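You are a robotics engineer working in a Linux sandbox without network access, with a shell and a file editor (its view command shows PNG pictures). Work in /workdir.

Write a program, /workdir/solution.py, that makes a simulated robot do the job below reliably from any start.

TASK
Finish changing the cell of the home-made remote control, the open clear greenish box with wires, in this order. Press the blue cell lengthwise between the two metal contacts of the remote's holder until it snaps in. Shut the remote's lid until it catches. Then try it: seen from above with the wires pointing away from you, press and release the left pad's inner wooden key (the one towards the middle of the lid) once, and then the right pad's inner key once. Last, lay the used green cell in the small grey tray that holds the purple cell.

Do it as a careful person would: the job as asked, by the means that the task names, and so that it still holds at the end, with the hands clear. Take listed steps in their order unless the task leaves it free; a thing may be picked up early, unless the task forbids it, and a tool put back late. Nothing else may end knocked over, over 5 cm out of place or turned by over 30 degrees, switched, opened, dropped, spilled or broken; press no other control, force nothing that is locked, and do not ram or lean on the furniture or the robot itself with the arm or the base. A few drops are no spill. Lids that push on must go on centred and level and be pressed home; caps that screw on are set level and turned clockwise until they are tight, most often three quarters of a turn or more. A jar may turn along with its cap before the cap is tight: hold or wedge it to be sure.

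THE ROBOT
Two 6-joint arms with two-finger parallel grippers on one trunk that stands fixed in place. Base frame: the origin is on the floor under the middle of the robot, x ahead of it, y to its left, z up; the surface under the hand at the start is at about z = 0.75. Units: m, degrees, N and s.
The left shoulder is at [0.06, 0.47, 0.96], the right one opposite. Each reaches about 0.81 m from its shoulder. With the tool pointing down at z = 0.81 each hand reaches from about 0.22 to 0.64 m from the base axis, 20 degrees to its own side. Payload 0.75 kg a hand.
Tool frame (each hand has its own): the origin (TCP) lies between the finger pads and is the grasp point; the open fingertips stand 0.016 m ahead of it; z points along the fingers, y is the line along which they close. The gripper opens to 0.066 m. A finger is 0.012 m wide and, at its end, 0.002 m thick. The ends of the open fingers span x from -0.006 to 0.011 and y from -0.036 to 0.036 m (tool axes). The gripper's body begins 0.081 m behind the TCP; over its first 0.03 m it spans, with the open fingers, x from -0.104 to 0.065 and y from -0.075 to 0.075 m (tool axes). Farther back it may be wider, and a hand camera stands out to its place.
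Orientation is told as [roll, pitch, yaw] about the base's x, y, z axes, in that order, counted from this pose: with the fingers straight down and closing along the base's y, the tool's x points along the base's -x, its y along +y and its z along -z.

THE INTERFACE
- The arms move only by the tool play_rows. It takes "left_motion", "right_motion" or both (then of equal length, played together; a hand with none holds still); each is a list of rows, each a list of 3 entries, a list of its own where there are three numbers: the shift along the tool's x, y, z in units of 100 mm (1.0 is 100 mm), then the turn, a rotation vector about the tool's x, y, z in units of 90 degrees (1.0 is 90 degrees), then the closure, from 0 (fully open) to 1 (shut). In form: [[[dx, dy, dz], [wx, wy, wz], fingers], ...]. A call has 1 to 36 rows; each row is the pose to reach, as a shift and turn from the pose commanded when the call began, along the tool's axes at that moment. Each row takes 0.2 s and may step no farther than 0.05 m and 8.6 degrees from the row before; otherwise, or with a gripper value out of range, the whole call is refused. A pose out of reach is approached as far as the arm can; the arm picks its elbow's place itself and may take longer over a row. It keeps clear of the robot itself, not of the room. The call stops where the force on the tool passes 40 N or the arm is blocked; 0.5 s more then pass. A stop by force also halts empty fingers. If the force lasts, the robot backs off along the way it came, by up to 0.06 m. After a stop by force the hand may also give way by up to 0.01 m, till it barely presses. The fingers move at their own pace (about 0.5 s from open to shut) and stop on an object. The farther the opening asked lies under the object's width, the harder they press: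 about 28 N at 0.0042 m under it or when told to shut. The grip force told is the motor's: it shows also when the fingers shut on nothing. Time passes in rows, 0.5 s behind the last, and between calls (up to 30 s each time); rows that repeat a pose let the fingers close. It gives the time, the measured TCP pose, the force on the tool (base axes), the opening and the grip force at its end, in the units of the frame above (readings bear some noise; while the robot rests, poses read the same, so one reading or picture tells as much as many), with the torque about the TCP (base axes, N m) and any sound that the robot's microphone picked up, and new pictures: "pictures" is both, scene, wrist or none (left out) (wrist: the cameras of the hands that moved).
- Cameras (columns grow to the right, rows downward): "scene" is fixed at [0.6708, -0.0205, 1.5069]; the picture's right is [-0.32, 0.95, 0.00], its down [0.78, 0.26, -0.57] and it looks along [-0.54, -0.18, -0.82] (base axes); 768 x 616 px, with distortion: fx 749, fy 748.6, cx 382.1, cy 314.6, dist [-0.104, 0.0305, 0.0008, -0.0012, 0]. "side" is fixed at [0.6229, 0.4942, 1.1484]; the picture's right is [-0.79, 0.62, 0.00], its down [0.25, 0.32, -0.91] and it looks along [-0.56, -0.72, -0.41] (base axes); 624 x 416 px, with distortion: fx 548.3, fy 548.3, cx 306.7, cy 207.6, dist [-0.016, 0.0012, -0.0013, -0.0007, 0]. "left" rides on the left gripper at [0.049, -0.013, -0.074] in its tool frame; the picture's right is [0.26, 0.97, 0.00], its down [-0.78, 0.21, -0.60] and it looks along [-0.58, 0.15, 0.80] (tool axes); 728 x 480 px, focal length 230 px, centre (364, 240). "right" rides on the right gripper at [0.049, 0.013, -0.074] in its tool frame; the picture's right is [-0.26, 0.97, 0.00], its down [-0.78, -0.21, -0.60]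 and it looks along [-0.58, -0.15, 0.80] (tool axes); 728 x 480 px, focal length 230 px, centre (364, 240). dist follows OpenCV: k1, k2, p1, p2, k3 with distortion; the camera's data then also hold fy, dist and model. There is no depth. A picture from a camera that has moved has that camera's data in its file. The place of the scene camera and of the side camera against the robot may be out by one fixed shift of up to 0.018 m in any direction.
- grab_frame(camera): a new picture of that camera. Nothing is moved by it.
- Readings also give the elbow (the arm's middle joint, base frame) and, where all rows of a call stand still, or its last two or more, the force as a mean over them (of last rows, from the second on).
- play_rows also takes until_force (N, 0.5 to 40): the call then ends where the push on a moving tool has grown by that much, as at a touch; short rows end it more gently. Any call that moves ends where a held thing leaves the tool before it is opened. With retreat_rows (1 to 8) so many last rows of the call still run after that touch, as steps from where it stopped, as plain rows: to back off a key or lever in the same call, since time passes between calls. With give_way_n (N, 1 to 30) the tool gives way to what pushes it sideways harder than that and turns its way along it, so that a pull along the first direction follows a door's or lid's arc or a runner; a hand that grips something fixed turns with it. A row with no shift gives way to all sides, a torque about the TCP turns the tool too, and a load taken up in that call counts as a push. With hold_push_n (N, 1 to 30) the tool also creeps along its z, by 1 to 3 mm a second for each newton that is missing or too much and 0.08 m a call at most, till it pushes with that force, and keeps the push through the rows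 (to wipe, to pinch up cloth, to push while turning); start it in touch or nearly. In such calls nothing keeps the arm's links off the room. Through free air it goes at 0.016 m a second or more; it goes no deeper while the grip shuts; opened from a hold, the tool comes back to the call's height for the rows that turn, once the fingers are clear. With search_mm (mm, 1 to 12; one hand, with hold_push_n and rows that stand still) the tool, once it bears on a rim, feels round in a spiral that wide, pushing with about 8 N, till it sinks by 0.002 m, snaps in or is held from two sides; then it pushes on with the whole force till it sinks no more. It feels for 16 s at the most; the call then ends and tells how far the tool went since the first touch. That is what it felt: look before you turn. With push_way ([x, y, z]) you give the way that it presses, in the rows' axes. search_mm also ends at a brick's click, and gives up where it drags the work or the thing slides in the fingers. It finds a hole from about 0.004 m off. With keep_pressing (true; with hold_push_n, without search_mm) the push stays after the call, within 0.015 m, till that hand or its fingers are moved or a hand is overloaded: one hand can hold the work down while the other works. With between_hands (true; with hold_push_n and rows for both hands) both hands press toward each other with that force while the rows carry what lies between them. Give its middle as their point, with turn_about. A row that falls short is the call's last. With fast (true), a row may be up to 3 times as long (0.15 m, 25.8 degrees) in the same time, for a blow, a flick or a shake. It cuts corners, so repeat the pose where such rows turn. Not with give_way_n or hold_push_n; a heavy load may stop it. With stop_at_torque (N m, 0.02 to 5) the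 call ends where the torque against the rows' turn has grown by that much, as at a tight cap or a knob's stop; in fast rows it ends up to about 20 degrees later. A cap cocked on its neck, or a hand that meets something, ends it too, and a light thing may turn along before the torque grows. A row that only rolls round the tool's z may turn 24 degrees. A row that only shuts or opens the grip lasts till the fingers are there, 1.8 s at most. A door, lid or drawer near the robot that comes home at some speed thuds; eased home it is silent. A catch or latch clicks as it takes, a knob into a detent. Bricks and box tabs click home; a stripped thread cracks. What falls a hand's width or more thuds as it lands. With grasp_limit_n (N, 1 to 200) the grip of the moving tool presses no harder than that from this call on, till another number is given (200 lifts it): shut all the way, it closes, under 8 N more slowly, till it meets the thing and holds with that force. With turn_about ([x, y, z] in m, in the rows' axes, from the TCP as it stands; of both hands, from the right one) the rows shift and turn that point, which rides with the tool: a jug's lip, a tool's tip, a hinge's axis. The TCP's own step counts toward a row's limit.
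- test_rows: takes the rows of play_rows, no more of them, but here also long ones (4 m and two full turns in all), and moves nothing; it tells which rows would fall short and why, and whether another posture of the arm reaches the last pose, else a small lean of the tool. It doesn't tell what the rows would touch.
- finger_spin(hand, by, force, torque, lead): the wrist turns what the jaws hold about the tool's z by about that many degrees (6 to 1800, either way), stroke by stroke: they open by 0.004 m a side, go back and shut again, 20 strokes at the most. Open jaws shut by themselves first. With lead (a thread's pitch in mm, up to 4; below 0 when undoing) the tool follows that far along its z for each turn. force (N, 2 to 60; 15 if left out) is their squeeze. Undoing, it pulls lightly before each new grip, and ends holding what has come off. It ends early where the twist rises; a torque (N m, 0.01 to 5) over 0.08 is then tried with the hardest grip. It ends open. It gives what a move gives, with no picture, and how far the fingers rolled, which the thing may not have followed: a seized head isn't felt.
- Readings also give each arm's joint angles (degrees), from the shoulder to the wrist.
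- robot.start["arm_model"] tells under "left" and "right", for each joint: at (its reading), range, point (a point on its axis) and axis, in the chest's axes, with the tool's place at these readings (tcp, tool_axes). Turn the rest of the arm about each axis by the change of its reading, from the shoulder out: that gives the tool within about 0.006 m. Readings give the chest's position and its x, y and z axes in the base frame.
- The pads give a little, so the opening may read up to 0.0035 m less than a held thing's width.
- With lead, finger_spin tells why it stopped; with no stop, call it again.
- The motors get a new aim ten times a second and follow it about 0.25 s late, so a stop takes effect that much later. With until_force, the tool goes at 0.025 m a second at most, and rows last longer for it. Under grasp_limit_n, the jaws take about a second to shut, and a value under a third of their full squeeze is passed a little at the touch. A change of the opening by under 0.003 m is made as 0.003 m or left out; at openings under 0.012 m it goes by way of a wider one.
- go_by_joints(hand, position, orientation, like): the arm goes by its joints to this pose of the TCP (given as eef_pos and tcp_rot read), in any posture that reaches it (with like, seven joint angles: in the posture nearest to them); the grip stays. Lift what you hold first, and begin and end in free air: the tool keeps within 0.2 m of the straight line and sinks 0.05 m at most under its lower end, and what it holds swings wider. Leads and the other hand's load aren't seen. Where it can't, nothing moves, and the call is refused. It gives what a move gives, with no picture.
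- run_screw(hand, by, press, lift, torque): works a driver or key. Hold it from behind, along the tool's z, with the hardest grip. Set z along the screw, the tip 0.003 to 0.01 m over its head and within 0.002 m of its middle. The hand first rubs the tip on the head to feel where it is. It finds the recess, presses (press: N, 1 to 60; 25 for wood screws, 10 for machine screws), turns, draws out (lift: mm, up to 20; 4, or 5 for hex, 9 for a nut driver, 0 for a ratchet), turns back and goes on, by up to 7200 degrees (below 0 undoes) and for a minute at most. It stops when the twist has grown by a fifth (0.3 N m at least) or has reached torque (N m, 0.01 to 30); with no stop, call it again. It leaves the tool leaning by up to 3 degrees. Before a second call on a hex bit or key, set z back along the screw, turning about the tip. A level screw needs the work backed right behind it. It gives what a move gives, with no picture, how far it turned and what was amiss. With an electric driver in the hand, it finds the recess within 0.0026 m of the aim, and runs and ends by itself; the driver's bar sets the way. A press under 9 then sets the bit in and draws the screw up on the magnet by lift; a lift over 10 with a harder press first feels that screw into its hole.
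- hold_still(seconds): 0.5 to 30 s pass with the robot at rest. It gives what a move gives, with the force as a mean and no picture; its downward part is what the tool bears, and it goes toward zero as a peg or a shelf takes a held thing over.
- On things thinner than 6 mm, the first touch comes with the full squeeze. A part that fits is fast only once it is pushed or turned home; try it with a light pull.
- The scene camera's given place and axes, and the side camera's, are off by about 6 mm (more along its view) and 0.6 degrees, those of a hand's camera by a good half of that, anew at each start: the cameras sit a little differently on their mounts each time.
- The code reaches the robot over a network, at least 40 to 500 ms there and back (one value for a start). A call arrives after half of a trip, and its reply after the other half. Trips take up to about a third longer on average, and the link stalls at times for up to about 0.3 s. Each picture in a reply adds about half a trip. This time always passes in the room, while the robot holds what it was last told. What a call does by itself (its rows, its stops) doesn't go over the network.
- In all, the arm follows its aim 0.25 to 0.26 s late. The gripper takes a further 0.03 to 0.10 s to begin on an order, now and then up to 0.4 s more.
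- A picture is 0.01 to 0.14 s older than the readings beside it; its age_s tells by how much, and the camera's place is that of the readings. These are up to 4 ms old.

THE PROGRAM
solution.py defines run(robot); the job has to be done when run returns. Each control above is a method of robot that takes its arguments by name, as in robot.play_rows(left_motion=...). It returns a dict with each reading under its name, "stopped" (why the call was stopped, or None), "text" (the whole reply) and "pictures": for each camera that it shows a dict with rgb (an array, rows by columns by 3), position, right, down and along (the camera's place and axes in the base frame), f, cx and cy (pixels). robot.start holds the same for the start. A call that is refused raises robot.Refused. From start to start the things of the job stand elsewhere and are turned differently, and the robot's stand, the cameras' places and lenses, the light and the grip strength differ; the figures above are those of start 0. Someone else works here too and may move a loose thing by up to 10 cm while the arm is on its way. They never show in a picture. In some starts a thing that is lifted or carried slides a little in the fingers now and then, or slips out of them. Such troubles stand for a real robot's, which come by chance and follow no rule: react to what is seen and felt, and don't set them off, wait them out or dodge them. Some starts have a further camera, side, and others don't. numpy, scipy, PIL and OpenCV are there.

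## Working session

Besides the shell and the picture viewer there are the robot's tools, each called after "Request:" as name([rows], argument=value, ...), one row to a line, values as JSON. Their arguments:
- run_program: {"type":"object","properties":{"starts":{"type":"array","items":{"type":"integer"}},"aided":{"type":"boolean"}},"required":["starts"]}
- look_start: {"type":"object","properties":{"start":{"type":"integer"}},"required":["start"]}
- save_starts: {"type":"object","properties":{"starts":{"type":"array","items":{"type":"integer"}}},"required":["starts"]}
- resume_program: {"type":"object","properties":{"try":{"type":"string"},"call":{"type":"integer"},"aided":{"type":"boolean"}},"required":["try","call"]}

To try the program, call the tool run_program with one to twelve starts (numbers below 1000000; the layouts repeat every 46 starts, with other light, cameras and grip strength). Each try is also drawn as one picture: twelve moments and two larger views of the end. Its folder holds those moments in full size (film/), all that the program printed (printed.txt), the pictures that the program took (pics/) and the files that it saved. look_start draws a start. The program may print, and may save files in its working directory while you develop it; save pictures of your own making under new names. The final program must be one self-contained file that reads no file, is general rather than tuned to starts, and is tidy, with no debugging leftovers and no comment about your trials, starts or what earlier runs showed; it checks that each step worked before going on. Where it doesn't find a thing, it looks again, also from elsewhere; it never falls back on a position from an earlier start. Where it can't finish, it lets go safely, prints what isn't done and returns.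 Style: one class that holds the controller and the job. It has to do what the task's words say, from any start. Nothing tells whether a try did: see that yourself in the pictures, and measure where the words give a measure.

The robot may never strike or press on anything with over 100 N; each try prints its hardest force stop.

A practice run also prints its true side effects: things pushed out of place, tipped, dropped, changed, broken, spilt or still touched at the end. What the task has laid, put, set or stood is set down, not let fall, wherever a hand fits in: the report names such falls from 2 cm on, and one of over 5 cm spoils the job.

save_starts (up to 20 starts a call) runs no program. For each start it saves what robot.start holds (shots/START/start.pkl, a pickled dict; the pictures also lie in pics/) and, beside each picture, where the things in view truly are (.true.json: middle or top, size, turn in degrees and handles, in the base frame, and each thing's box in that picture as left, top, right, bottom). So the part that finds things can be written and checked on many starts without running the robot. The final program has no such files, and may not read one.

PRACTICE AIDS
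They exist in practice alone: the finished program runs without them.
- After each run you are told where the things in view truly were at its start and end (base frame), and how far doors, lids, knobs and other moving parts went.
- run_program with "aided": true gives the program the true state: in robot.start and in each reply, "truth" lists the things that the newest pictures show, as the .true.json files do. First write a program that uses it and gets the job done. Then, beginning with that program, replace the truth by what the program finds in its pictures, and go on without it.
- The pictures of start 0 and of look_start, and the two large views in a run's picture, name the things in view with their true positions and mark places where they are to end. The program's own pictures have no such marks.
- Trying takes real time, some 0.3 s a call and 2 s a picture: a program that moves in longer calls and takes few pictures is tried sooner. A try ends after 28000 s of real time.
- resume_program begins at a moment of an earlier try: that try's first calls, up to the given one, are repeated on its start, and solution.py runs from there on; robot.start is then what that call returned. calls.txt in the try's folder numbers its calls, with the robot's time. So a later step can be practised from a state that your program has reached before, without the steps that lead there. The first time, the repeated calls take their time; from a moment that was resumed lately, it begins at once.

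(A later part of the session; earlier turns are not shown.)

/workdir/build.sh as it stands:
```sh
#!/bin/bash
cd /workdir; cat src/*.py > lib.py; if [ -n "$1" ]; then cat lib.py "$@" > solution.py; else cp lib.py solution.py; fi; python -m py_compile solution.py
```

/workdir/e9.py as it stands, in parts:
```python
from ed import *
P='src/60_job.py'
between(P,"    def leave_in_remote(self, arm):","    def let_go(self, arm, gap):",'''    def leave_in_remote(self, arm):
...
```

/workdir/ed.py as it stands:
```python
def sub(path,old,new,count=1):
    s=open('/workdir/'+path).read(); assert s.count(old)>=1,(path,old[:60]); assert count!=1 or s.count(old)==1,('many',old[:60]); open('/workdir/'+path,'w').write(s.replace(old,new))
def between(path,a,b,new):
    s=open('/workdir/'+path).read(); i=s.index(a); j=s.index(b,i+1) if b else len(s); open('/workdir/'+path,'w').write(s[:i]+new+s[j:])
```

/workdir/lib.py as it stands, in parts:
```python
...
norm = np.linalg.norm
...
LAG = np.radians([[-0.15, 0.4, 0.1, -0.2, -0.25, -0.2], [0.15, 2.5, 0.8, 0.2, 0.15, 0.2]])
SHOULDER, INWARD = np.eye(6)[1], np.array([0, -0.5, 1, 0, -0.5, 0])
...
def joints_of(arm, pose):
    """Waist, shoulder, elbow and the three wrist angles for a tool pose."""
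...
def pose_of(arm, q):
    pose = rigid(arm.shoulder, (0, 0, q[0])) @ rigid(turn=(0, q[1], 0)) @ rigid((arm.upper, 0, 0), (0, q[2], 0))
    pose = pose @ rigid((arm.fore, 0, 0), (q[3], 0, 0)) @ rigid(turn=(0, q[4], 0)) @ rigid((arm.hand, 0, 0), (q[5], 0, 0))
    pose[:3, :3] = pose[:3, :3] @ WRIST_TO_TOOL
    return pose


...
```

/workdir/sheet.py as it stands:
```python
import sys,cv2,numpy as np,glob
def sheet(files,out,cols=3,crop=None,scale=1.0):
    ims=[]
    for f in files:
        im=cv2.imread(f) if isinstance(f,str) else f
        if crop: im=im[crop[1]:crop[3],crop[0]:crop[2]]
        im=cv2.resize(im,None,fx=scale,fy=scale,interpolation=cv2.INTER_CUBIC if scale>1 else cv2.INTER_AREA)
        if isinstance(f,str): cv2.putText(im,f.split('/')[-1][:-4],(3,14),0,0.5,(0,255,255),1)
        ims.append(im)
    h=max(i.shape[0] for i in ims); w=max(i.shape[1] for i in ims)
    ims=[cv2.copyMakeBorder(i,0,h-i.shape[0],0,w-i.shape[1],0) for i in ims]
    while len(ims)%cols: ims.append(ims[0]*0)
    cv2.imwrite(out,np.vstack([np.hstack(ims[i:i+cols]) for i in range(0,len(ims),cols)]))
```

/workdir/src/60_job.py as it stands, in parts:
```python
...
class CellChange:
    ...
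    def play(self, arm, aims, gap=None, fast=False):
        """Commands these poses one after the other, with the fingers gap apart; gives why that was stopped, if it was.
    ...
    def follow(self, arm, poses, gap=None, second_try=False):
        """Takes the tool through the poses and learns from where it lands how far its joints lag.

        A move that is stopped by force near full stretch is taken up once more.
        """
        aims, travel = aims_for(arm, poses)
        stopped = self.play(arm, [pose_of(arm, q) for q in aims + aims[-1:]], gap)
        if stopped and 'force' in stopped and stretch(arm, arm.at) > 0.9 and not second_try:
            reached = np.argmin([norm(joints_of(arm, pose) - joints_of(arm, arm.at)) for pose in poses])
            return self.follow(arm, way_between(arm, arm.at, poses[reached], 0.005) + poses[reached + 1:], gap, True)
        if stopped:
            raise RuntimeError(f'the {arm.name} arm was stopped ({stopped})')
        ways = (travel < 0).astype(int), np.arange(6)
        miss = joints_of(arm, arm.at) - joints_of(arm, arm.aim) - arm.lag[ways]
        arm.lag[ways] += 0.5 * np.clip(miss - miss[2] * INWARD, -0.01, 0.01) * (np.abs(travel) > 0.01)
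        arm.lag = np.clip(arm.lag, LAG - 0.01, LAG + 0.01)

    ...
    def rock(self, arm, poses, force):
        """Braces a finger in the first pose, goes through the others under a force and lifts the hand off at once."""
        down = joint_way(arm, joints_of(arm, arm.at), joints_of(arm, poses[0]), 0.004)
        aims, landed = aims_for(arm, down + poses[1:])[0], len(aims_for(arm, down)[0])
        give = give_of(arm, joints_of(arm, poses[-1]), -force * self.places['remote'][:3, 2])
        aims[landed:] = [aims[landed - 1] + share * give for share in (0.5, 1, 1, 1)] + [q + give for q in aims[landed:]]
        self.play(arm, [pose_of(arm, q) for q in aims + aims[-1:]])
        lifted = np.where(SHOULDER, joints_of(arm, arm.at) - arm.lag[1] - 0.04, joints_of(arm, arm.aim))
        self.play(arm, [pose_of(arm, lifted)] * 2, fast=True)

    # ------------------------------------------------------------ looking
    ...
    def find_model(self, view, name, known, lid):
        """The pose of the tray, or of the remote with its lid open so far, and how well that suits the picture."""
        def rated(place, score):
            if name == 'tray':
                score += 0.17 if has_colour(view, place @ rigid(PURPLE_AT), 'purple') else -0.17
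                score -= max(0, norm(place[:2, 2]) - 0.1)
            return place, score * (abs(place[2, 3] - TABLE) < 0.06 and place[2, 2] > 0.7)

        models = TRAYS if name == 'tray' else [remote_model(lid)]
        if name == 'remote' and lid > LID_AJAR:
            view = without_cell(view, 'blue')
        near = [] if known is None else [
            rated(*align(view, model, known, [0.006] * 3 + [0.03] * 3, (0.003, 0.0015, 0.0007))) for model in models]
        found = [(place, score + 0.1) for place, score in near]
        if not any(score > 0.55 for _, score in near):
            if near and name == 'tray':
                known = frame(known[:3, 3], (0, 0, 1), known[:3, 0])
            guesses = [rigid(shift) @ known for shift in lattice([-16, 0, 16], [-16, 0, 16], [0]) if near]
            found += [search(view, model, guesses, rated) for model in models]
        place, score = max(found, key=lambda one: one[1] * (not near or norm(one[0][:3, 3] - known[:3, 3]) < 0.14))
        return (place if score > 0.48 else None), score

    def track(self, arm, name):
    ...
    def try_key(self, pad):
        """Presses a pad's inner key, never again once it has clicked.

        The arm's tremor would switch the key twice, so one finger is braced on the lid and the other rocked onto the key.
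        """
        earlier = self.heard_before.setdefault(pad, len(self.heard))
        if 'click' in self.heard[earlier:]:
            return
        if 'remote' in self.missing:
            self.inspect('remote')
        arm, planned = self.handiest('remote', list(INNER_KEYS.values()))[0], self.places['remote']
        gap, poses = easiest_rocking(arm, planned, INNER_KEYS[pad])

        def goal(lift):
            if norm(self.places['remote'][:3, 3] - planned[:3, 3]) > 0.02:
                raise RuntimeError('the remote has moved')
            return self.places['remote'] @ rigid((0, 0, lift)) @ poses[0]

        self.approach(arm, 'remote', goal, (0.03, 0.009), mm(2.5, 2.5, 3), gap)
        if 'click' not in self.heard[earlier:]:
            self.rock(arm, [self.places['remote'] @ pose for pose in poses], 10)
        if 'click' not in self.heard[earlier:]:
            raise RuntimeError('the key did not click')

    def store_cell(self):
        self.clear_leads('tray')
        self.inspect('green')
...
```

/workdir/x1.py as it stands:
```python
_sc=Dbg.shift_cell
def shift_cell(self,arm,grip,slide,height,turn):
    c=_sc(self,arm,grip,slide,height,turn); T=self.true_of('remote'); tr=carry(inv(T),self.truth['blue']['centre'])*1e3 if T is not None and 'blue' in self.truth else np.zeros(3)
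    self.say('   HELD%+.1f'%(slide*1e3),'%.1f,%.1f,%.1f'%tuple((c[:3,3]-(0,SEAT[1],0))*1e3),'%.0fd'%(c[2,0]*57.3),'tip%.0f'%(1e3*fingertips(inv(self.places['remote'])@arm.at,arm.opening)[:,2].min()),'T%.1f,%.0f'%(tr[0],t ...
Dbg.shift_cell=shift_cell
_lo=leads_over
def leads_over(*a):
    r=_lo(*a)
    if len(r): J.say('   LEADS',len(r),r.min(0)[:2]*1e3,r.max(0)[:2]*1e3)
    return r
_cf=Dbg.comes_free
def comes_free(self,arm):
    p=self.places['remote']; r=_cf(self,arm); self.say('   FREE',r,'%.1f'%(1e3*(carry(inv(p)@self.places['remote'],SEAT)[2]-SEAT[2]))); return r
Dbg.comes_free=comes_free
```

```bash
cd /workdir && python - <<'E'
from ed import sub
sub('src/60_job.py','''        lifted = np.where(SHOULDER, joints_of(arm, arm.at) - arm.lag[1] - 0.04, joints_of(arm, arm.aim))
        self.play(arm, [pose_of(arm, lifted)] * 2, fast=True)
''','''        slack = np.where(SHOULDER, joints_of(arm, arm.at) - arm.lag[1], joints_of(arm, arm.aim))
        self.play(arm, [pose_of(arm, slack - lift * SHOULDER) for lift in (0.045, 0.075, 0.1, 0.1)], fast=True)
''')
sub('src/60_job.py','arm.lag = np.clip(arm.lag, LAG - 0.01, LAG + 0.01)','arm.lag = np.clip(arm.lag, LAG - 0.01, LAG + 0.01 + 0.025 * SHOULDER)')
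sub('src/60_job.py','''            raise RuntimeError('the key did not click')
''','''            raise RuntimeError('the key did not click')
        if self.heard[earlier:].count('click') > 2:
            print(f"The {pad} pad's key has switched more than once.")
''')
E
grep -n "SETBACK" runs/079_start399/log.txt | head -20; sed -n '/^raise_lid/,$p' runs/079_start399/log.txt | cut -c1-190 | head -50
```

```text
177:SETBACK 383.0 RuntimeError('the remote is not where it was')
189:SETBACK 407.2 RuntimeError('the remote is not where it was')
201:SETBACK 430.0 RuntimeError('the remote is not where it was')
214:SETBACK 454.1 RuntimeError('the remote is not where it was')
226:SETBACK 477.1 RuntimeError('the remote is not where it was')
238:SETBACK 501.4 RuntimeError('the remote is not where it was')
251:SETBACK 524.6 RuntimeError('the remote is not where it was')
264:SETBACK 549.0 RuntimeError('the remote is not where it was')
277:SETBACK 573.3 RuntimeError('the remote is not where it was')
raise_lid right t=373/507
   90 right remote [0.54, 0.58] 1.2s d[1.8 0.1 1.1] tip[  4.3 -58.  108. ] lid 124 rc [ 363 -144] 94
   91 right remote [0.44, 0.48] 1.2s d[-1.5  1.4  0.1] tip[  2.4 -67.   80.9] lid 124 rc [ 363 -144] 94
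   92 right remote [0.36, 0.44] 1.4s NOT FOUND
SETBACK 383.0 RuntimeError('the remote is not where it was')
recover t=383/517
inspect remote t=387/518
 survey remote t=387/518
     move right 391.1 16 err [-0.4  0.1  5.8] str 0.566 lean 0
   93 scene remote [0.62, 0.55] 1.0s at[ 363.2 -154.3  752.2] vs true[  0.2 -10.3   2.2] lid 124 rc [ 363 -144] 94
   94 right remote [0.55, 0.57] 1.3s d[ 5.6  3.2 -2.8] tip[-23.5   7.3 104.6] lid 124 rc [ 363 -144] 94
   LEADS 1 [-8. 32.] [-8. 32.]
raise_lid right t=397/525
   95 right remote [0.54, 0.57] 1.3s d[ 2.6 -1.   1.5] tip[  4.5 -58.3 107.2] lid 124 rc [ 363 -144] 94
   96 right remote [0.44, 0.48] 1.7s d[-1.5  1.7  0.3] tip[  2.  -67.1  79.5] lid 124 rc [ 363 -144] 94
   97 right remote [0.36, 0.46] 1.3s NOT FOUND
SETBACK 407.2 RuntimeError('the remote is not where it was')
recover t=407/535
     move right 411.1 5 err [-0.7 -2.1 -2.8] str 0.806 lean 12
inspect remote t=411/536
 survey remote t=411/536
     move right 415.3 16 err [0.3 0.1 5.1] str 0.566 lean 0
   98 scene remote [0.62, 0.54] 0.9s at[ 363.  -154.2  752.3] vs true[  0.  -10.2   2.3] lid 124 rc [ 363 -144] 94
   99 right remote [0.55] 0.1s d[ 5.7  3.  -3. ] tip[-23.3   6.1 104.2] lid 124 rc [ 363 -144] 94
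raise_lid right t=421/542
   100 right remote [0.53, 0.57] 1.3s d[ 2.6 -1.1  1.6] tip[  4.1 -58.3 108.8] lid 124 rc [ 363 -144] 94
   101 right remote [0.44, 0.48] 1.3s d[-1.5  1.6  0.2] tip[  1.9 -67.2  81. ] lid 124 rc [ 363 -144] 94
   102 right remote [0.37, 0.48] 1.4s NOT FOUND
SETBACK 430.0 RuntimeError('the remote is not where it was')
recover t=430/550
     move right 433.9 5 err [-0.4 -2.2 -3.4] str 0.804 lean 12
inspect remote t=434/551
 survey remote t=434/551
     move right 438.1 16 err [0.1 0.5 4.1] str 0.566 lean 0
   103 scene remote [0.62, 0.55] 1.1s at[ 363.3 -154.4  752.1] vs true[  0.3 -10.4   2.1] lid 124 rc [ 363 -144] 94
   104 right remote [0.54, 0.57] 1.3s d[ 5.5  3.1 -2.7] tip[-22.9   6.8 104.2] lid 124 rc [ 363 -144] 94
   LEADS 1 [-8. 32.] [-8. 32.]
raise_lid right t=444/559
   105 right remote [0.52, 0.56] 1.3s d[ 2.5 -1.   1.5] tip[  3.4 -59.3 106. ] lid 124 rc [ 363 -144] 94
   106 right remote [0.44, 0.48] 1.3s d[-1.6  1.9  0.4] tip[  0.7 -67.2  80.8] lid 124 rc [ 363 -144] 94
   107 right remote [0.36, 0.38] 1.4s NOT FOUND
SETBACK 454.1 RuntimeError('the remote is not where it was')
recover t=454/567
     move right 458.0 5 err [-0.9 -0.9 -4.3] str 0.801 lean 13
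inspect remote t=458/568
 survey remote t=458/568
     move right 462.1 16 err [1.4 0.1 3.3] str 0.566 lean 0
   108 scene remote [0.62, 0.55] 0.9s at[ 363.2 -154.4  752.1] vs true[  0.2 -10.4   2.1] lid 124 rc [ 363 -144] 94
   109 right remote [0.55] 0.1s d[ 5.3  3.1 -2.8] tip[-23.7   6.7 103.1] lid 124 rc [ 363 -144] 94
raise_lid right t=468/574
```

```bash
cd /workdir && cat show.py | head -40; python show.py 079_start399 90 91 92 94
```

```text
from lib import *
import pickle,sys,glob
from sheet import sheet
np.set_printoptions(precision=1,suppress=True,linewidth=200)
def load(run):
    L=pickle.load(open((glob.glob(f'runs/{run}/log.pkl') or glob.glob(f'runs/{run}*/log.pkl'))[0],'rb'))
    for v in L['pics']:
        if v.rgb.ndim<3: v.rgb=cv2.imdecode(v.rgb,-1); v.free=cv2.imdecode(v.free,-1)
        v.rgb=v.rgb.astype(np.float32); v.free=v.free.astype(np.float32)
    return L
def pic(v,crop=None,k=2,cell=True,pts=None):
    x0,y0,x1,y1=crop or (0,0,*v.rgb.shape[1::-1]); x0=max(x0,0); y0=max(y0,0)
    im=cv2.resize(np.ascontiguousarray(v.rgb[y0:y1,x0:x1,::-1]).astype(np.uint8),None,fx=k,fy=k,interpolation=cv2.INTER_CUBIC)
    P=[]
    if cell:
        for C in [c for n,c in getattr(v,'found',{}).items() if n in HUES]+([v.tool@v.inhand] if hasattr(v,'inhand') else []): P+=list(cell_outline(v,inv(v.pose)@C)[0])
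        for n,T in getattr(v,'found',{}).items():
            if n not in HUES: P+=list(project(v,carry(inv(v.pose)@T,mm(*rim_of(-49.4,47.9,-36.9,32.6,14)) if n=='remote' else mm(*rim_of(-42,42,-37,37,14)))))
    if pts is not None: P+=list(project(v,carry(inv(v.pose),pts)))
    for p in P:
        ok=sample(v.free,p[None])[0]>.99
        cv2.circle(im,tuple(((p-[x0,y0]+.5)*k-.5).round().astype(int).tolist()),1,(0,255,255) if ok else (0,0,255),-1)
    cv2.putText(im,f'{v.n} {v.tag}',(3,14),0,.5,(255,255,255),1)
    return im
if __name__=='__main__':
    P=load(sys.argv[1])['pics']; ns=[int(a) for a in sys.argv[2:]]
    sheet([pic(P[n],(130,40,600,400) if P[n].cam in HANDS else None,1.1 if P[n].cam in HANDS else .66) for n in ns],'v/a.png',min(3,len(ns)))
```

View /workdir/v/a.png

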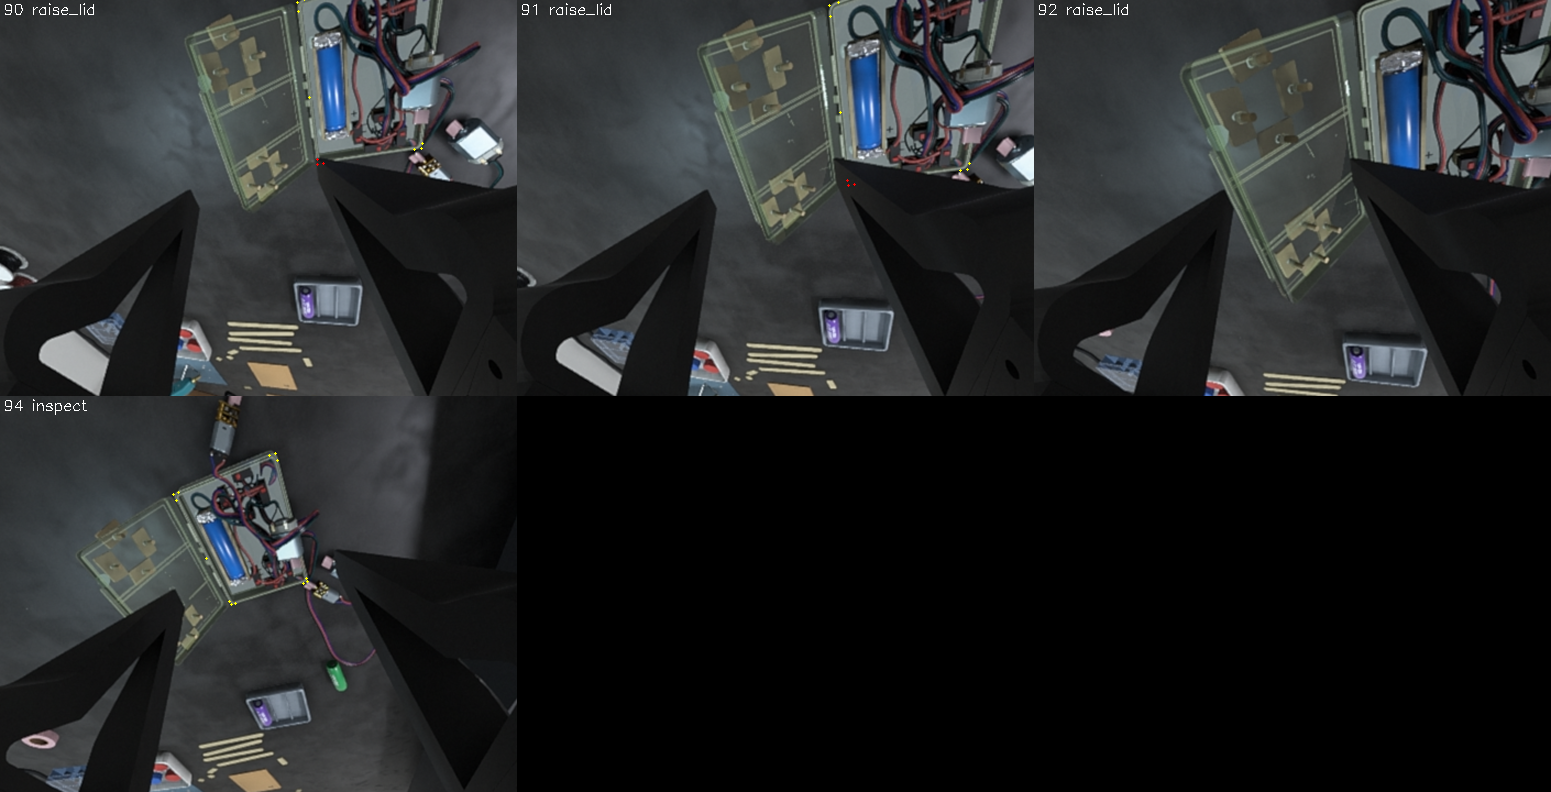

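```bash
cd /workdir && grep -h "remote.*NOT FOUND" runs/07[1-9]_start*/log.txt | grep -v "scene\|side" | wc -l; grep "\(remote\|tray\).*NOT FOUND" runs/07[1-9]_start*/log.txt | grep "\[0\.[0-9]*, " | sed 's/runs\///; s/\/log.txt://' | awk '{print $1,$2,$3,$4,$5,$6}' | grep -v 399 | head -50; echo; grep "remote \[0\.[0-4][0-9]*, " runs/07[1-9]_start*/log.txt | grep " d\[" | sed 's/runs\///; s/\/log.txt://' | grep -v 399 | cut -c1-110 | head -70
```

```text
15
071_start206 4 scene remote [0.09, 0.08]
071_start206 5 side remote [0.31, 0.3]
074_start145 68 left tray [0.18, 0.09]
074_start150 5 left remote [0.08, 0.14]
076_start171 58 scene tray [0.28, 0.12]
076_start191 4 scene remote [0.5, 0.28]
076_start191 70 scene tray [0.1, 0.06]
076_start204 4 scene remote [0.31, 0.42]
076_start204 61 scene tray [0.34, -0.0]
077_start170 4 scene remote [0.29, 0.14]
077_start170 78 scene tray [0.27, 0.07]
078_start199 56 scene tray [0.6, 0.07]
079_start252 17 right remote [0.01, 0.52]
079_start252 83 left tray [0.15, 0.38]
079_start298 4 scene remote [0.53, 0.32]
079_start298 5 side remote [0.25, 0.21]
079_start298 7 left remote [0.03, 0.19]
079_start307 33 right remote [0.37, 0.4]
079_start331 4 scene remote [0.31, 0.17]
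079_start331 86 scene tray [0.32, 0.05]
079_start445 63 right remote [0.08, 0.35]

071_start104   5 right remote [0.05, 0.84] 1.0s d[ 0.1 23.8  0. ] tip[ 37.2  -1.2 103. ] lid 120 rc [ 391 -203
071_start147   5 right remote [0.06, 0.68] 1.1s d[ -3.6 -15.4 -12.5] tip[ -3.6  -4.7 104.1] lid 120 rc [496   
071_start147   16 right remote [0.22, 0.82] 1.1s d[-2.3 -7.7 -4.8] tip[-36.5  18.5  28.7] lid 123 rc [493 -10]
071_start147   96 right remote [0.05, 0.84] 1.0s d[-16.2   3.6   0.6] tip[ -8.2 -37.3 102.5] lid 98 rc [485  -
071_start147   102 right remote [0.48, 0.62] 1.2s d[-0.5  0.3  0.4] tip[ 5.7 26.6 33.9] lid 13 rc [484  -7] 83
071_start147   105 right remote [0.46, 0.59] 1.2s d[ 1.1  0.7 -0.2] tip[-10.2  15.2  33.6] lid -0 rc [484  -7]
071_start193   5 left remote [0.31, 0.83] 1.0s d[ 11.1 -12.3  -8.1] tip[28.4  7.1 99.6] lid 120 rc [496   1] 9
071_start193   43 right remote [0.08, 0.8] 1.2s d[-5.1 -9.1 -5.2] tip[-40.1  13.4  16.6] lid 123 rc [489  -3] 
071_start193   81 left remote [0.05, 0.72] 1.2s d[-20.3  -9.9   0.8] tip[ 15.7 -14.1 102.6] lid 125 rc [464 -1
071_start193   85 left remote [0.07, 0.68] 1.1s d[  2.3 -11.6  -1.6] tip[ 13.9 -28.9 111.7] lid 85 rc [463 -29
071_start193   88 left remote [0.49, 0.57] 1.2s d[-0.3  0.  -0.3] tip[-4.6 15.3 52.8] lid 70 rc [466 -28] 107
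071_start193   101 right remote [0.49, 0.53] 1.2s d[-0.2  0.2 -0. ] tip[ 3.3 24.1 42.8] lid 70 rc [466 -28] 10
071_start193   102 right remote [0.48, 0.52] 1.4s d[0.  0.2 0. ] tip[ 3.5 25.6 32. ] lid 70 rc [466 -28] 107
071_start193   105 right remote [0.48, 0.52] 1.2s d[0.  0.1 0.3] tip[ 1.7 25.4 29.7] lid 70 rc [466 -28] 107
071_start193   107 right remote [0.49, 0.54] 1.2s d[0.1 0.2 0.3] tip[ 3.7 25.6 40.9] lid 70 rc [466 -28] 107
071_start193   108 right remote [0.49, 0.53] 1.2s d[-0.1  0.  -0.1] tip[ 2.7 25.3 32. ] lid 70 rc [466 -28] 10
071_start193   112 right remote [0.49, 0.54] 1.2s d[ 0.2  0.1 -0. ] tip[ 3.8 26.  31.3] lid 70 rc [466 -28] 10
071_start193   115 right remote [0.49, 0.55] 1.2s d[0.2 0.1 0.3] tip[ 2.3 24.2 32.4] lid 70 rc [466 -28] 107
071_start193   118 right remote [0.48, 0.53] 1.2s d[-0.1 -0.2 -0. ] tip[ 2.1 23.  29.7] lid 70 rc [466 -28] 10
071_start193   119 right remote [0.49, 0.54] 1.3s d[-0.3 -0.1  0.2] tip[ 2.8 25.  30. ] lid 70 rc [466 -28] 10
071_start193   123 right remote [0.49, 0.53] 1.4s d[0.2 0.1 0.1] tip[ 3.5 26.6 30.7] lid 70 rc [466 -28] 107
071_start193   126 right remote [0.48, 0.53] 1.3s d[-0.  -0.1  0.5] tip[ 4.3 24.7 30.3] lid 70 rc [466 -28] 10
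071_start193   128 right remote [0.49, 0.54] 1.5s d[-0.5  0.3  0.1] tip[ 4.  24.4 42. ] lid 69 rc [465 -29] 10
071_start193   129 right remote [0.49, 0.53] 1.5s d[ 0.   0.3 -0.2] tip[ 2.3 24.1 31.9] lid 69 rc [465 -29] 10
071_start193   133 right remote [0.49, 0.53] 1.4s d[-0.1  0.   0.2] tip[ 3.6 24.5 30.7] lid 69 rc [466 -28] 10
071_start193   136 right remote [0.49, 0.54] 1.4s d[-0.5 -0.  -0. ] tip[ 2.8 24.7 30.3] lid 69 rc [466 -28] 10
071_start193   139 right remote [0.49, 0.53] 1.3s d[-0.1  0.1  0.3] tip[ 3.7 25.9 30.2] lid 69 rc [466 -28] 10
071_start193   143 right remote [0.49, 0.53] 1.3s d[-0.2 -0.2  0.4] tip[ 3.  25.3 30.9] lid 69 rc [466 -28] 10
071_start193   146 right remote [0.48, 0.53] 1.3s d[-0.1 -0.3  0. ] tip[ 4.1 23.4 30.7] lid 69 rc [467 -27] 10
071_start193   147 right remote [0.49, 0.54] 1.3s d[0.3 0.2 0.1] tip[ 2.5 24.7 31.2] lid 69 rc [467 -27] 107
071_start193   150 right remote [0.49, 0.54] 1.3s d[-0.1  0.2  0.2] tip[ 1.8 24.2 30.9] lid 69 rc [467 -27] 10
071_start206   14 right remote [0.04, 0.83] 1.0s d[-7.8 17.8 -0.7] tip[-20.1  20.9  87.8] lid 125 rc [393  32]
071_start206   51 right remote [0.0, 0.82] 1.4s d[-18.7  13.5  -1. ] tip[ -0.7 -43.6 111.2] lid 100 rc [370  3
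071_start215   12 right remote [0.01, 0.71] 1.1s d[ 12.5 -15.7  -3.7] tip[-35.7  12.5  20.3] lid 125 rc [477 -
071_start215   13 right remote [0.04, 0.87] 1.1s d[-12.7 -36.1   1.1] tip[  5.6 -19.  103.3] lid 124 rc [457 -
071_start215   54 right remote [0.48, 0.59] 1.2s d[-0.7  2.5  0.9] tip[-9.7 14.4 32.4] lid -0 rc [451 -78] 104
071_start261   5 right remote [0.03, 0.65] 1.0s d[ 2.4 -8.9 -8.7] tip[-17.5  -0.3 107.1] lid 121 rc [465 -27] 
071_start261   11 right remote [0.02, 0.76] 1.2s d[  6.2 -13.5  -0.7] tip[-34.9  10.1  14.5] lid 124 rc [470 -
071_start261   22 right remote [0.02, 0.88] 1.2s d[-12.9 -20.3  -1.4] tip[ -4.9 -11.8 100.7] lid 125 rc [452 -
071_start96   5 right remote [0.06, 0.9] 1.0s d[ -5.6 -14.2  -8.5] tip[ -3.4  -7.1 104.6] lid 120 rc [ 340 -12
071_start99   5 left remote [0.33, 0.86] 1.0s d[ 8.2 -9.9 -4.6] tip[ 29.9   2.  105.3] lid 120 rc [512  24] 10
071_start99   46 left remote [0.04, 0.86] 1.1s d[-12.6  -6.   -0.4] tip[ 13.9 -28.4 101.3] lid 89 rc [486  24]
071_start99   52 left remote [0.48, 0.64] 1.1s d[-0.4 -0.4  0.7] tip[-1.8 26.2 31. ] lid 14 rc [486  24] 107
073_start193   2 right remote [0.03, 0.72] 1.6s d[ 12.4 -10.7  -7.2] tip[ -3.4   6.  104.2] lid 70 rc [466 -28
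073_start193   7 right remote [0.34, 0.5] 1.7s d[-1.8 -1.   5.9] tip[ 5.4 31.7 51.2] lid 19 rc [465 -28] 107
073_start193   8 right remote [0.37, 0.53] 1.6s d[-0.1 -0.1 -0.2] tip[ 5.4 23.9 43.9] lid 19 rc [465 -28] 107
073_start193   9 right remote [0.35, 0.5] 1.6s d[ 0.  -0.3 -0.3] tip[ 2.9 24.5 31.4] lid 19 rc [465 -28] 107
074_start142   44 right remote [0.49, 0.67] 7.8s d[-2.3  0.3  6.5] tip[ 0.6 32.4 50.8] lid 20 rc [ 333 -132] 1
074_start143   5 right remote [0.11, 0.87] 1.2s d[ -6.7  -8.1 -12. ] tip[  7.1  -5.3 102.3] lid 120 rc [401 -4
074_start144   5 left remote [0.07, 0.82] 1.8s d[ 1.1 16.3  1.3] tip[-20.3 -13.5 100.9] lid 120 rc [567  44] -
074_start145   55 left remote [0.46, 0.66] 6.6s d[-2.4  1.   4.8] tip[-2.1 34.4 54. ] lid 14 rc [507  27] 104
074_start145   56 left remote [0.49, 0.67] 6.1s d[-0.1  0.5 -2.4] tip[-3.  26.1 46.3] lid 14 rc [507  27] 104
074_start145   57 left remote [0.45, 0.62] 7.5s d[-0.3 -0.5  0.8] tip[-1.8 25.9 31.2] lid 14 rc [507  27] 104
074_start148   5 right remote [0.05, 0.88] 1.2s d[-11.1  -8.3 -16.1] tip[  6.7  -4.  104.5] lid 120 rc [ 385 -
074_start150   14 right remote [0.04, 0.84] 1.5s d[30.   6.6  0.3] tip[ 18.3 -25.  103.4] lid 120 rc [ 419 -20
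075_start151   34 right remote [0.04, 0.86] 1.3s d[-2.  12.7  0.8] tip[  3.1 -34.   98.3] lid 91 rc [ 383 -103
075_start152   5 right remote [0.05, 0.89] 2.2s d[-13.6   0.3  -9.1] tip[  9.6  -8.8 101.6] lid 120 rc [422 -7
075_start155   36 left remote [0.09, 0.88] 1.3s d[-0.2 16.8 -2.7] tip[  4.1 -37.  107.8] lid 92 rc [421  52] 8
075_start156   47 right remote [0.16, 0.76] 6.6s d[-10.9  -5.2  -8.5] tip[ 12.4 -14.3  64.7] lid -0 rc [ 428 -
075_start157   5 right remote [0.06, 0.88] 1.4s d[ -4.8 -17.7 -11.8] tip[ -5.6  -8.  106.8] lid 120 rc [425 -6
075_start157   36 right remote [0.04, 0.87] 8.4s d[-9.8 -5.7 -0.1] tip[  8.8 -32.8 105.8] lid 92 rc [410 -69] 
075_start157   40 right remote [0.45, 0.65] 6.8s d[-1.5 -1.7  6.6] tip[ 2.5 34.5 49.5] lid 21 rc [410 -69] 94
075_start158   80 left remote [0.07, 0.85] 2.2s d[  4.4 -14.2   0.3] tip[  4.6 -38.7 102.5] lid 94 rc [478  63
075_start159   5 left remote [0.11, 0.86] 1.3s d[ -5.2 -15.2   1. ] tip[ 12.4 -16.8 103.5] lid 120 rc [509  22
075_start163   5 left remote [0.2, 0.85] 2.0s d[  3.2 -11.8  -6.1] tip[-31.3  19.6 104.5] lid 120 rc [565  44]
075_start163   25 left remote [0.04, 0.78] 1.2s d[-13.4 -11.3  -0.3] tip[ 1.5 16.3 40.3] cell[-1.1 15.7 42.3] 
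075_start163   75 left remote [0.05, 0.78] 3.0s d[-13.1  -9.1  -2.9] tip[ 2.5 15.4 42. ] cell[-0.9 14.7 44.7] 
075_start163   118 left remote [0.02, 0.78] 1.4s d[ 7.7 -5.4  5.2] tip[ -0.8 -28.7  52.6] lid 124 rc [570  45]
075_start163   132 left remote [0.05, 0.74] 1.4s d[-4.3 -8.6  6.7] tip[  0.7 -16.4  50.9] lid 125 rc [574  39]
075_start163   134 right remote [0.07, 0.8] 1.3s d[ 3.3 12.2  2.7] tip[ 24.8 -81.9  89.8] lid 125 rc [574  39]
```

```bash
cd /workdir && python - <<'E'
from ed import sub
sub('src/60_job.py','''        return (place if score > 0.48 else None), score
''','''        unmoved = near and norm(place[:3, 3] - known[:3, 3]) < 0.006
        return (place if score > (0.42 if unmoved else 0.48) else None), score
''')
E
./build.sh dbg.py x1.py; for s in 202 203 208 210 211 212 213 214; do echo -n "$s:$((s%46)) "; done
```

```text
202:18 203:19 208:24 210:26 211:27 212:28 213:29 214:30 
```

Request:
run_program(starts=[239,399,252,307,202,203,208,210,211,212,213,214], aided=true)

```text
start 239: the program ran to its end; ended at 354 s after 228 calls; force stops 0; side effects: none; picture: runs/080_start239/film.png
truly, at the start (base frame, m): remote control middle [0.496, 0.001, 0.76], turned 97.0 degrees; remote control lid middle [0.557, 0.007, 0.792], turned to 120.3 degrees (shut 0.0, open 125.0); left pad inner key middle [0.567, -0.01, 0.795], slid to -0.0 (shut 0.0, open 0.002); right pad inner key middle [0.562, 0.031, 0.797], slid to -0.0 (shut 0.0, open 0.002); lithium cell middle [0.27, -0.059, 0.757], turned 41.0 degrees; cell tray top [0.34, 0.05, 0.753], turned -90.0 degrees; lithium cell middle [0.3, -0.22, 0.757], turned -90.0 degrees; lithium cell middle [0.364, 0.05, 0.761], turned -89.0 degrees; cell tray middle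 [0.34, 0.05, 0.757], turned -90.0 degrees; blue and red wire middle [0.388, 0.054, 0.762]; green and black wire middle [0.39, 0.054, 0.761]; far gear motor flag middle [0.47, -0.103, 0.755], turned to -0.0 degrees (shut 0.0, open 360.0); far small motor middle [0.419, -0.015, 0.758], turned -34.0 degrees; green and black wire middle [0.476, -0.044, 0.764]; far gear motor middle [0.488, -0.09, 0.755], turned 123.0 degrees; blue and red wire middle [0.486, -0.049, 0.763]
truly, at the end (base frame, m): remote control middle [0.536, 0.018, 0.76], turned 95.0 degrees; remote control lid middle [0.538, 0.017, 0.77], turned to -0.0 degrees (shut 0.0, open 125.0); left pad inner key middle [0.533, -0.001, 0.775], slid to -0.0 (shut 0.0, open 0.002); right pad inner key middle [0.528, 0.039, 0.775], slid to -0.0 (shut 0.0, open 0.002); lithium cell middle [0.339, 0.048, 0.761], turned -88.0 degrees; cell tray top [0.34, 0.051, 0.753], turned -90.0 degrees; spare motor middle [0.385, -0.46, 0.758], turned -30.0 degrees; craft stick offcut middle [0.375, 0.45, 0.751], turned -18.0 degrees; solder coil middle [0.44, -0.49, 0.754], turned -90.0 degrees; spare motor middle [0.39, -0.56, 0.758], turned -110.0 degrees; cardboard plate middle [0.45, 0.34, 0.751], turned -86.0 degrees; cardboard plate middle [0.45, 0.52, 0.751], turned -97.0 degrees; craft stick offcut middle [0.375, 0.252, 0.751], turned 10.0 degrees; brass tip cleaner middle [0.525, -0.465, 0.761], turned -90.0 degrees; craft stick middle [0.44, 0.216, 0.751], turned -82.0 degrees; test button middle [0.581, -0.392, 0.765], slid to -0.0 (shut 0.0, open 0.002)
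truly, parts that move: remote control lid turns from 0 (shut) to 125 (open) degrees: 120.3 at the start, -0 to 125 on the way, -0 at the end; left pad inner key slides from 0 (shut) to 2 (open) mm: -0 at the start, -0 to 1.5 on the way, -0 at the end; right pad inner key slides from 0 (shut) to 2 (open) mm: -0 at the start, -0 to 1.5 on the way, -0 at the end; far gear motor flag turns from 0 (shut) to 360 (open) degrees: -0 at the start, -0 to -0 on the way, -0 at the end; glue gun switch turns from -13 (shut) to 13 (open) degrees: -13 at the start, -13 to -13 on the way, -13 at the end; test button slides from 0 (shut) to 2 (open) mm: -0 at the start, -0 to -0 on the way, -0 at the end; left pad forward key slides from 0 (shut) to 2 (open) mm: -0 at the start, -0 to -0 on the way, -0 at the end; left pad outer key slides from 0 (shut) to 2 (open) mm: -0 at the start, -0 to -0 on the way, -0 at the end
Setback: the green cell has moved.
The job is done.

start 399: the program ran to its end; ended at 339 s after 215 calls; force stops 0; side effects: none; picture: runs/080_start399/film.png
truly, at the start (base frame, m): remote control middle [0.465, -0.027, 0.76], turned 110.0 degrees; remote control lid middle [0.523, -0.007, 0.792], turned to 121.1 degrees (shut 0.0, open 125.0); left pad inner key middle [0.537, -0.02, 0.795], slid to -0.0 (shut 0.0, open 0.002); right pad inner key middle [0.523, 0.018, 0.796], slid to -0.0 (shut 0.0, open 0.002); lithium cell middle [0.302, 0.051, 0.757], turned -80.0 degrees; cell tray top [0.39, 0.1, 0.753], turned -90.0 degrees; lithium cell middle [0.414, 0.1, 0.761], turned -89.0 degrees; cell tray middle [0.39, 0.1, 0.757], turned -90.0 degrees; craft stick middle [0.49, 0.185, 0.751], turned -87.0 degrees; craft stick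 offcut middle [0.425, 0.302, 0.751], turned 10.0 degrees; craft stick middle [0.497, 0.212, 0.751], turned -80.0 degrees; craft stick middle [0.49, 0.266, 0.751], turned -82.0 degrees; craft stick middle [0.504, 0.239, 0.751], turned -87.0 degrees; right pad outer key middle [0.514, 0.041, 0.796], slid to -0.0 (shut 0.0, open 0.002); right pad forward key middle [0.526, 0.032, 0.808], slid to -0.0 (shut 0.0, open 0.002); right pad reverse key middle [0.513, 0.026, 0.785], slid to -0.0 (shut 0.0, open 0.002)
truly, at the end (base frame, m): remote control middle [0.454, -0.077, 0.76], turned 101.0 degrees; remote control lid middle [0.456, -0.077, 0.77], turned to -0.0 degrees (shut 0.0, open 125.0); left pad inner key middle [0.453, -0.096, 0.775], slid to -0.0 (shut 0.0, open 0.002); right pad inner key middle [0.443, -0.057, 0.775], slid to -0.0 (shut 0.0, open 0.002); lithium cell middle [0.389, 0.101, 0.761], turned -91.0 degrees; cell tray top [0.39, 0.1, 0.753], turned -90.0 degrees; spare motor middle [0.435, -0.41, 0.758], turned -30.0 degrees; craft stick offcut middle [0.425, 0.5, 0.751], turned -18.0 degrees; spare motor middle [0.44, -0.51, 0.758], turned -110.0 degrees; craft stick offcut middle [0.425, 0.302, 0.751], turned 10.0 degrees; solder coil middle [0.49, -0.44, 0.754], turned -90.0 degrees; cardboard plate middle [0.5, 0.39, 0.751], turned -86.0 degrees; craft stick middle [0.49, 0.266, 0.751], turned -82.0 degrees; near gear motor flag middle [0.386, -0.181, 0.755], turned to 0.0 degrees (shut 0.0, open 360.0); cardboard plate middle [0.5, 0.57, 0.751], turned -97.0 degrees; near gear motor middle [0.39, -0.159, 0.756], turned 172.0 degrees
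truly, parts that move: remote control lid turns from 0 (shut) to 125 (open) degrees: 121.1 at the start, -0 to 125 on the way, -0 at the end; left pad inner key slides from 0 (shut) to 2 (open) mm: -0 at the start, -0 to 1.5 on the way, -0 at the end; right pad inner key slides from 0 (shut) to 2 (open) mm: -0 at the start, -0 to 1.5 on the way, -0 at the end; right pad outer key slides from 0 (shut) to 2 (open) mm: -0 at the start, -0 to -0 on the way, -0 at the end; right pad forward key slides from 0 (shut) to 2 (open) mm: -0 at the start, -0 to -0 on the way, -0 at the end; right pad reverse key slides from 0 (shut) to 2 (open) mm: -0 at the start, -0 to -0 on the way, -0 at the end; far small motor flag turns from 0 (shut) to 360 (open) degrees: -0 at the start, -0 to 49863.1 on the way, 49863.1 at the end; test button slides from 0 (shut) to 2 (open) mm: -0 at the start, -0 to -0 on the way, -0 at the end
The job is done.

start 252: the program ran to its end; ended at 333 s after 219 calls; force stops 0; side effects: none; picture: runs/080_start252/film.png
truly, at the start (base frame, m): remote control middle [0.399, 0.014, 0.779], turned 56.0 degrees; remote control lid middle [0.456, -0.025, 0.773], turned to 122.2 degrees (shut 0.0, open 125.0); left pad inner key middle [0.453, -0.044, 0.771], slid to -0.0 (shut 0.0, open 0.002); right pad inner key middle [0.477, -0.011, 0.773], slid to -0.0 (shut 0.0, open 0.002); lithium cell middle [0.303, 0.083, 0.757], turned -96.0 degrees; cell tray top [0.39, 0.15, 0.753], turned -90.0 degrees; lithium cell middle [0.414, 0.15, 0.761], turned -89.0 degrees; cell tray middle [0.39, 0.15, 0.757], turned -90.0 degrees; lithium cell middle [0.35, -0.12, 0.757], turned -90.0 degrees; green and black wire middle [0.421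, 0.036, 0.764]; blue and red wire middle [0.425, 0.036, 0.765]; near small motor flag middle [0.402, 0.03, 0.758], turned to -5.7 degrees (shut 0.0, open 360.0); near small motor middle [0.401, 0.025, 0.758], turned -9.0 degrees; left pad outer key middle [0.439, -0.068, 0.771], slid to -0.0 (shut 0.0, open 0.002); left pad forward key middle [0.457, -0.062, 0.777], slid to -0.0 (shut 0.0, open 0.002); left pad reverse key middle [0.436, -0.049, 0.765], slid to -0.0 (shut 0.0, open 0.002)
truly, at the end (base frame, m): remote control middle [0.386, 0.057, 0.771], turned 31.0 degrees; remote control lid middle [0.387, 0.053, 0.781], turned to -0.0 degrees (shut 0.0, open 125.0); left pad inner key middle [0.369, 0.048, 0.787], slid to -0.0 (shut 0.0, open 0.002); right pad inner key middle [0.403, 0.07, 0.789], slid to -0.0 (shut 0.0, open 0.002); lithium cell middle [0.392, 0.165, 0.761], turned -97.0 degrees; cell tray top [0.391, 0.171, 0.753], turned -98.0 degrees; spare motor middle [0.44, -0.46, 0.758], turned -110.0 degrees; craft stick offcut middle [0.425, 0.352, 0.751], turned 10.0 degrees; spare motor middle [0.435, -0.36, 0.758], turned -30.0 degrees; craft stick offcut middle [0.425, 0.55, 0.751], turned -18.0 degrees; wire snippet middle [0.46, -0.329, 0.751], turned -70.0 degrees; solder coil middle [0.49, -0.39, 0.754], turned -90.0 degrees; cardboard plate middle [0.5, 0.44, 0.751], turned -86.0 degrees; craft stick middle [0.49, 0.316, 0.751], turned -82.0 degrees; craft stick middle [0.504, 0.289, 0.751], turned -87.0 degrees; pliers middle [0.455, -0.632, 0.756], turned -78.0 degrees
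truly, parts that move: remote control lid turns from 0 (shut) to 125 (open) degrees: 122.2 at the start, -0 to 125 on the way, -0 at the end; left pad inner key slides from 0 (shut) to 2 (open) mm: -0 at the start, -0 to 1.5 on the way, -0 at the end; right pad inner key slides from 0 (shut) to 2 (open) mm: -0 at the start, -0 to 1.5 on the way, -0 at the end; near small motor flag turns from 0 (shut) to 360 (open) degrees: -5.7 at the start, -6.2 to 63599.9 on the way, 63599.9 at the end; left pad outer key slides from 0 (shut) to 2 (open) mm: -0 at the start, -0 to -0 on the way, -0 at the end; left pad forward key slides from 0 (shut) to 2 (open) mm: -0 at the start, -0 to -0 on the way, -0 at the end; left pad reverse key slides from 0 (shut) to 2 (open) mm: -0 at the start, -0 to -0 on the way, -0 at the end; test button slides from 0 (shut) to 2 (open) mm: -0 at the start, -0 to -0 on the way, -0 at the end
Setback: the green cell is not where it was.
The job is done.

start 307: the program ran to its end; ended at 681 s after 435 calls; force stops 0; side effects: none; picture: runs/080_start307/film.png
truly, at the start (base frame, m): remote control middle [0.465, -0.027, 0.76], turned 110.0 degrees; remote control lid middle [0.523, -0.007, 0.792], turned to 121.1 degrees (shut 0.0, open 125.0); left pad inner key middle [0.537, -0.02, 0.795], slid to -0.0 (shut 0.0, open 0.002); right pad inner key middle [0.523, 0.018, 0.796], slid to -0.0 (shut 0.0, open 0.002); lithium cell middle [0.302, 0.051, 0.757], turned -80.0 degrees; cell tray top [0.39, 0.1, 0.753], turned -90.0 degrees; lithium cell middle [0.414, 0.1, 0.761], turned -89.0 degrees; cell tray middle [0.39, 0.1, 0.757], turned -90.0 degrees; craft stick middle [0.49, 0.185, 0.751], turned -87.0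 degrees; lithium cell middle [0.35, -0.17, 0.757], turned -90.0 degrees; craft stick middle [0.497, 0.212, 0.751], turned -80.0 degrees; craft stick offcut middle [0.425, 0.302, 0.751], turned 10.0 degrees; right pad outer key middle [0.514, 0.041, 0.796], slid to -0.0 (shut 0.0, open 0.002); craft stick middle [0.504, 0.239, 0.751], turned -87.0 degrees; craft stick middle [0.49, 0.266, 0.751], turned -82.0 degrees; right pad forward key middle [0.526, 0.032, 0.808], slid to -0.0 (shut 0.0, open 0.002)
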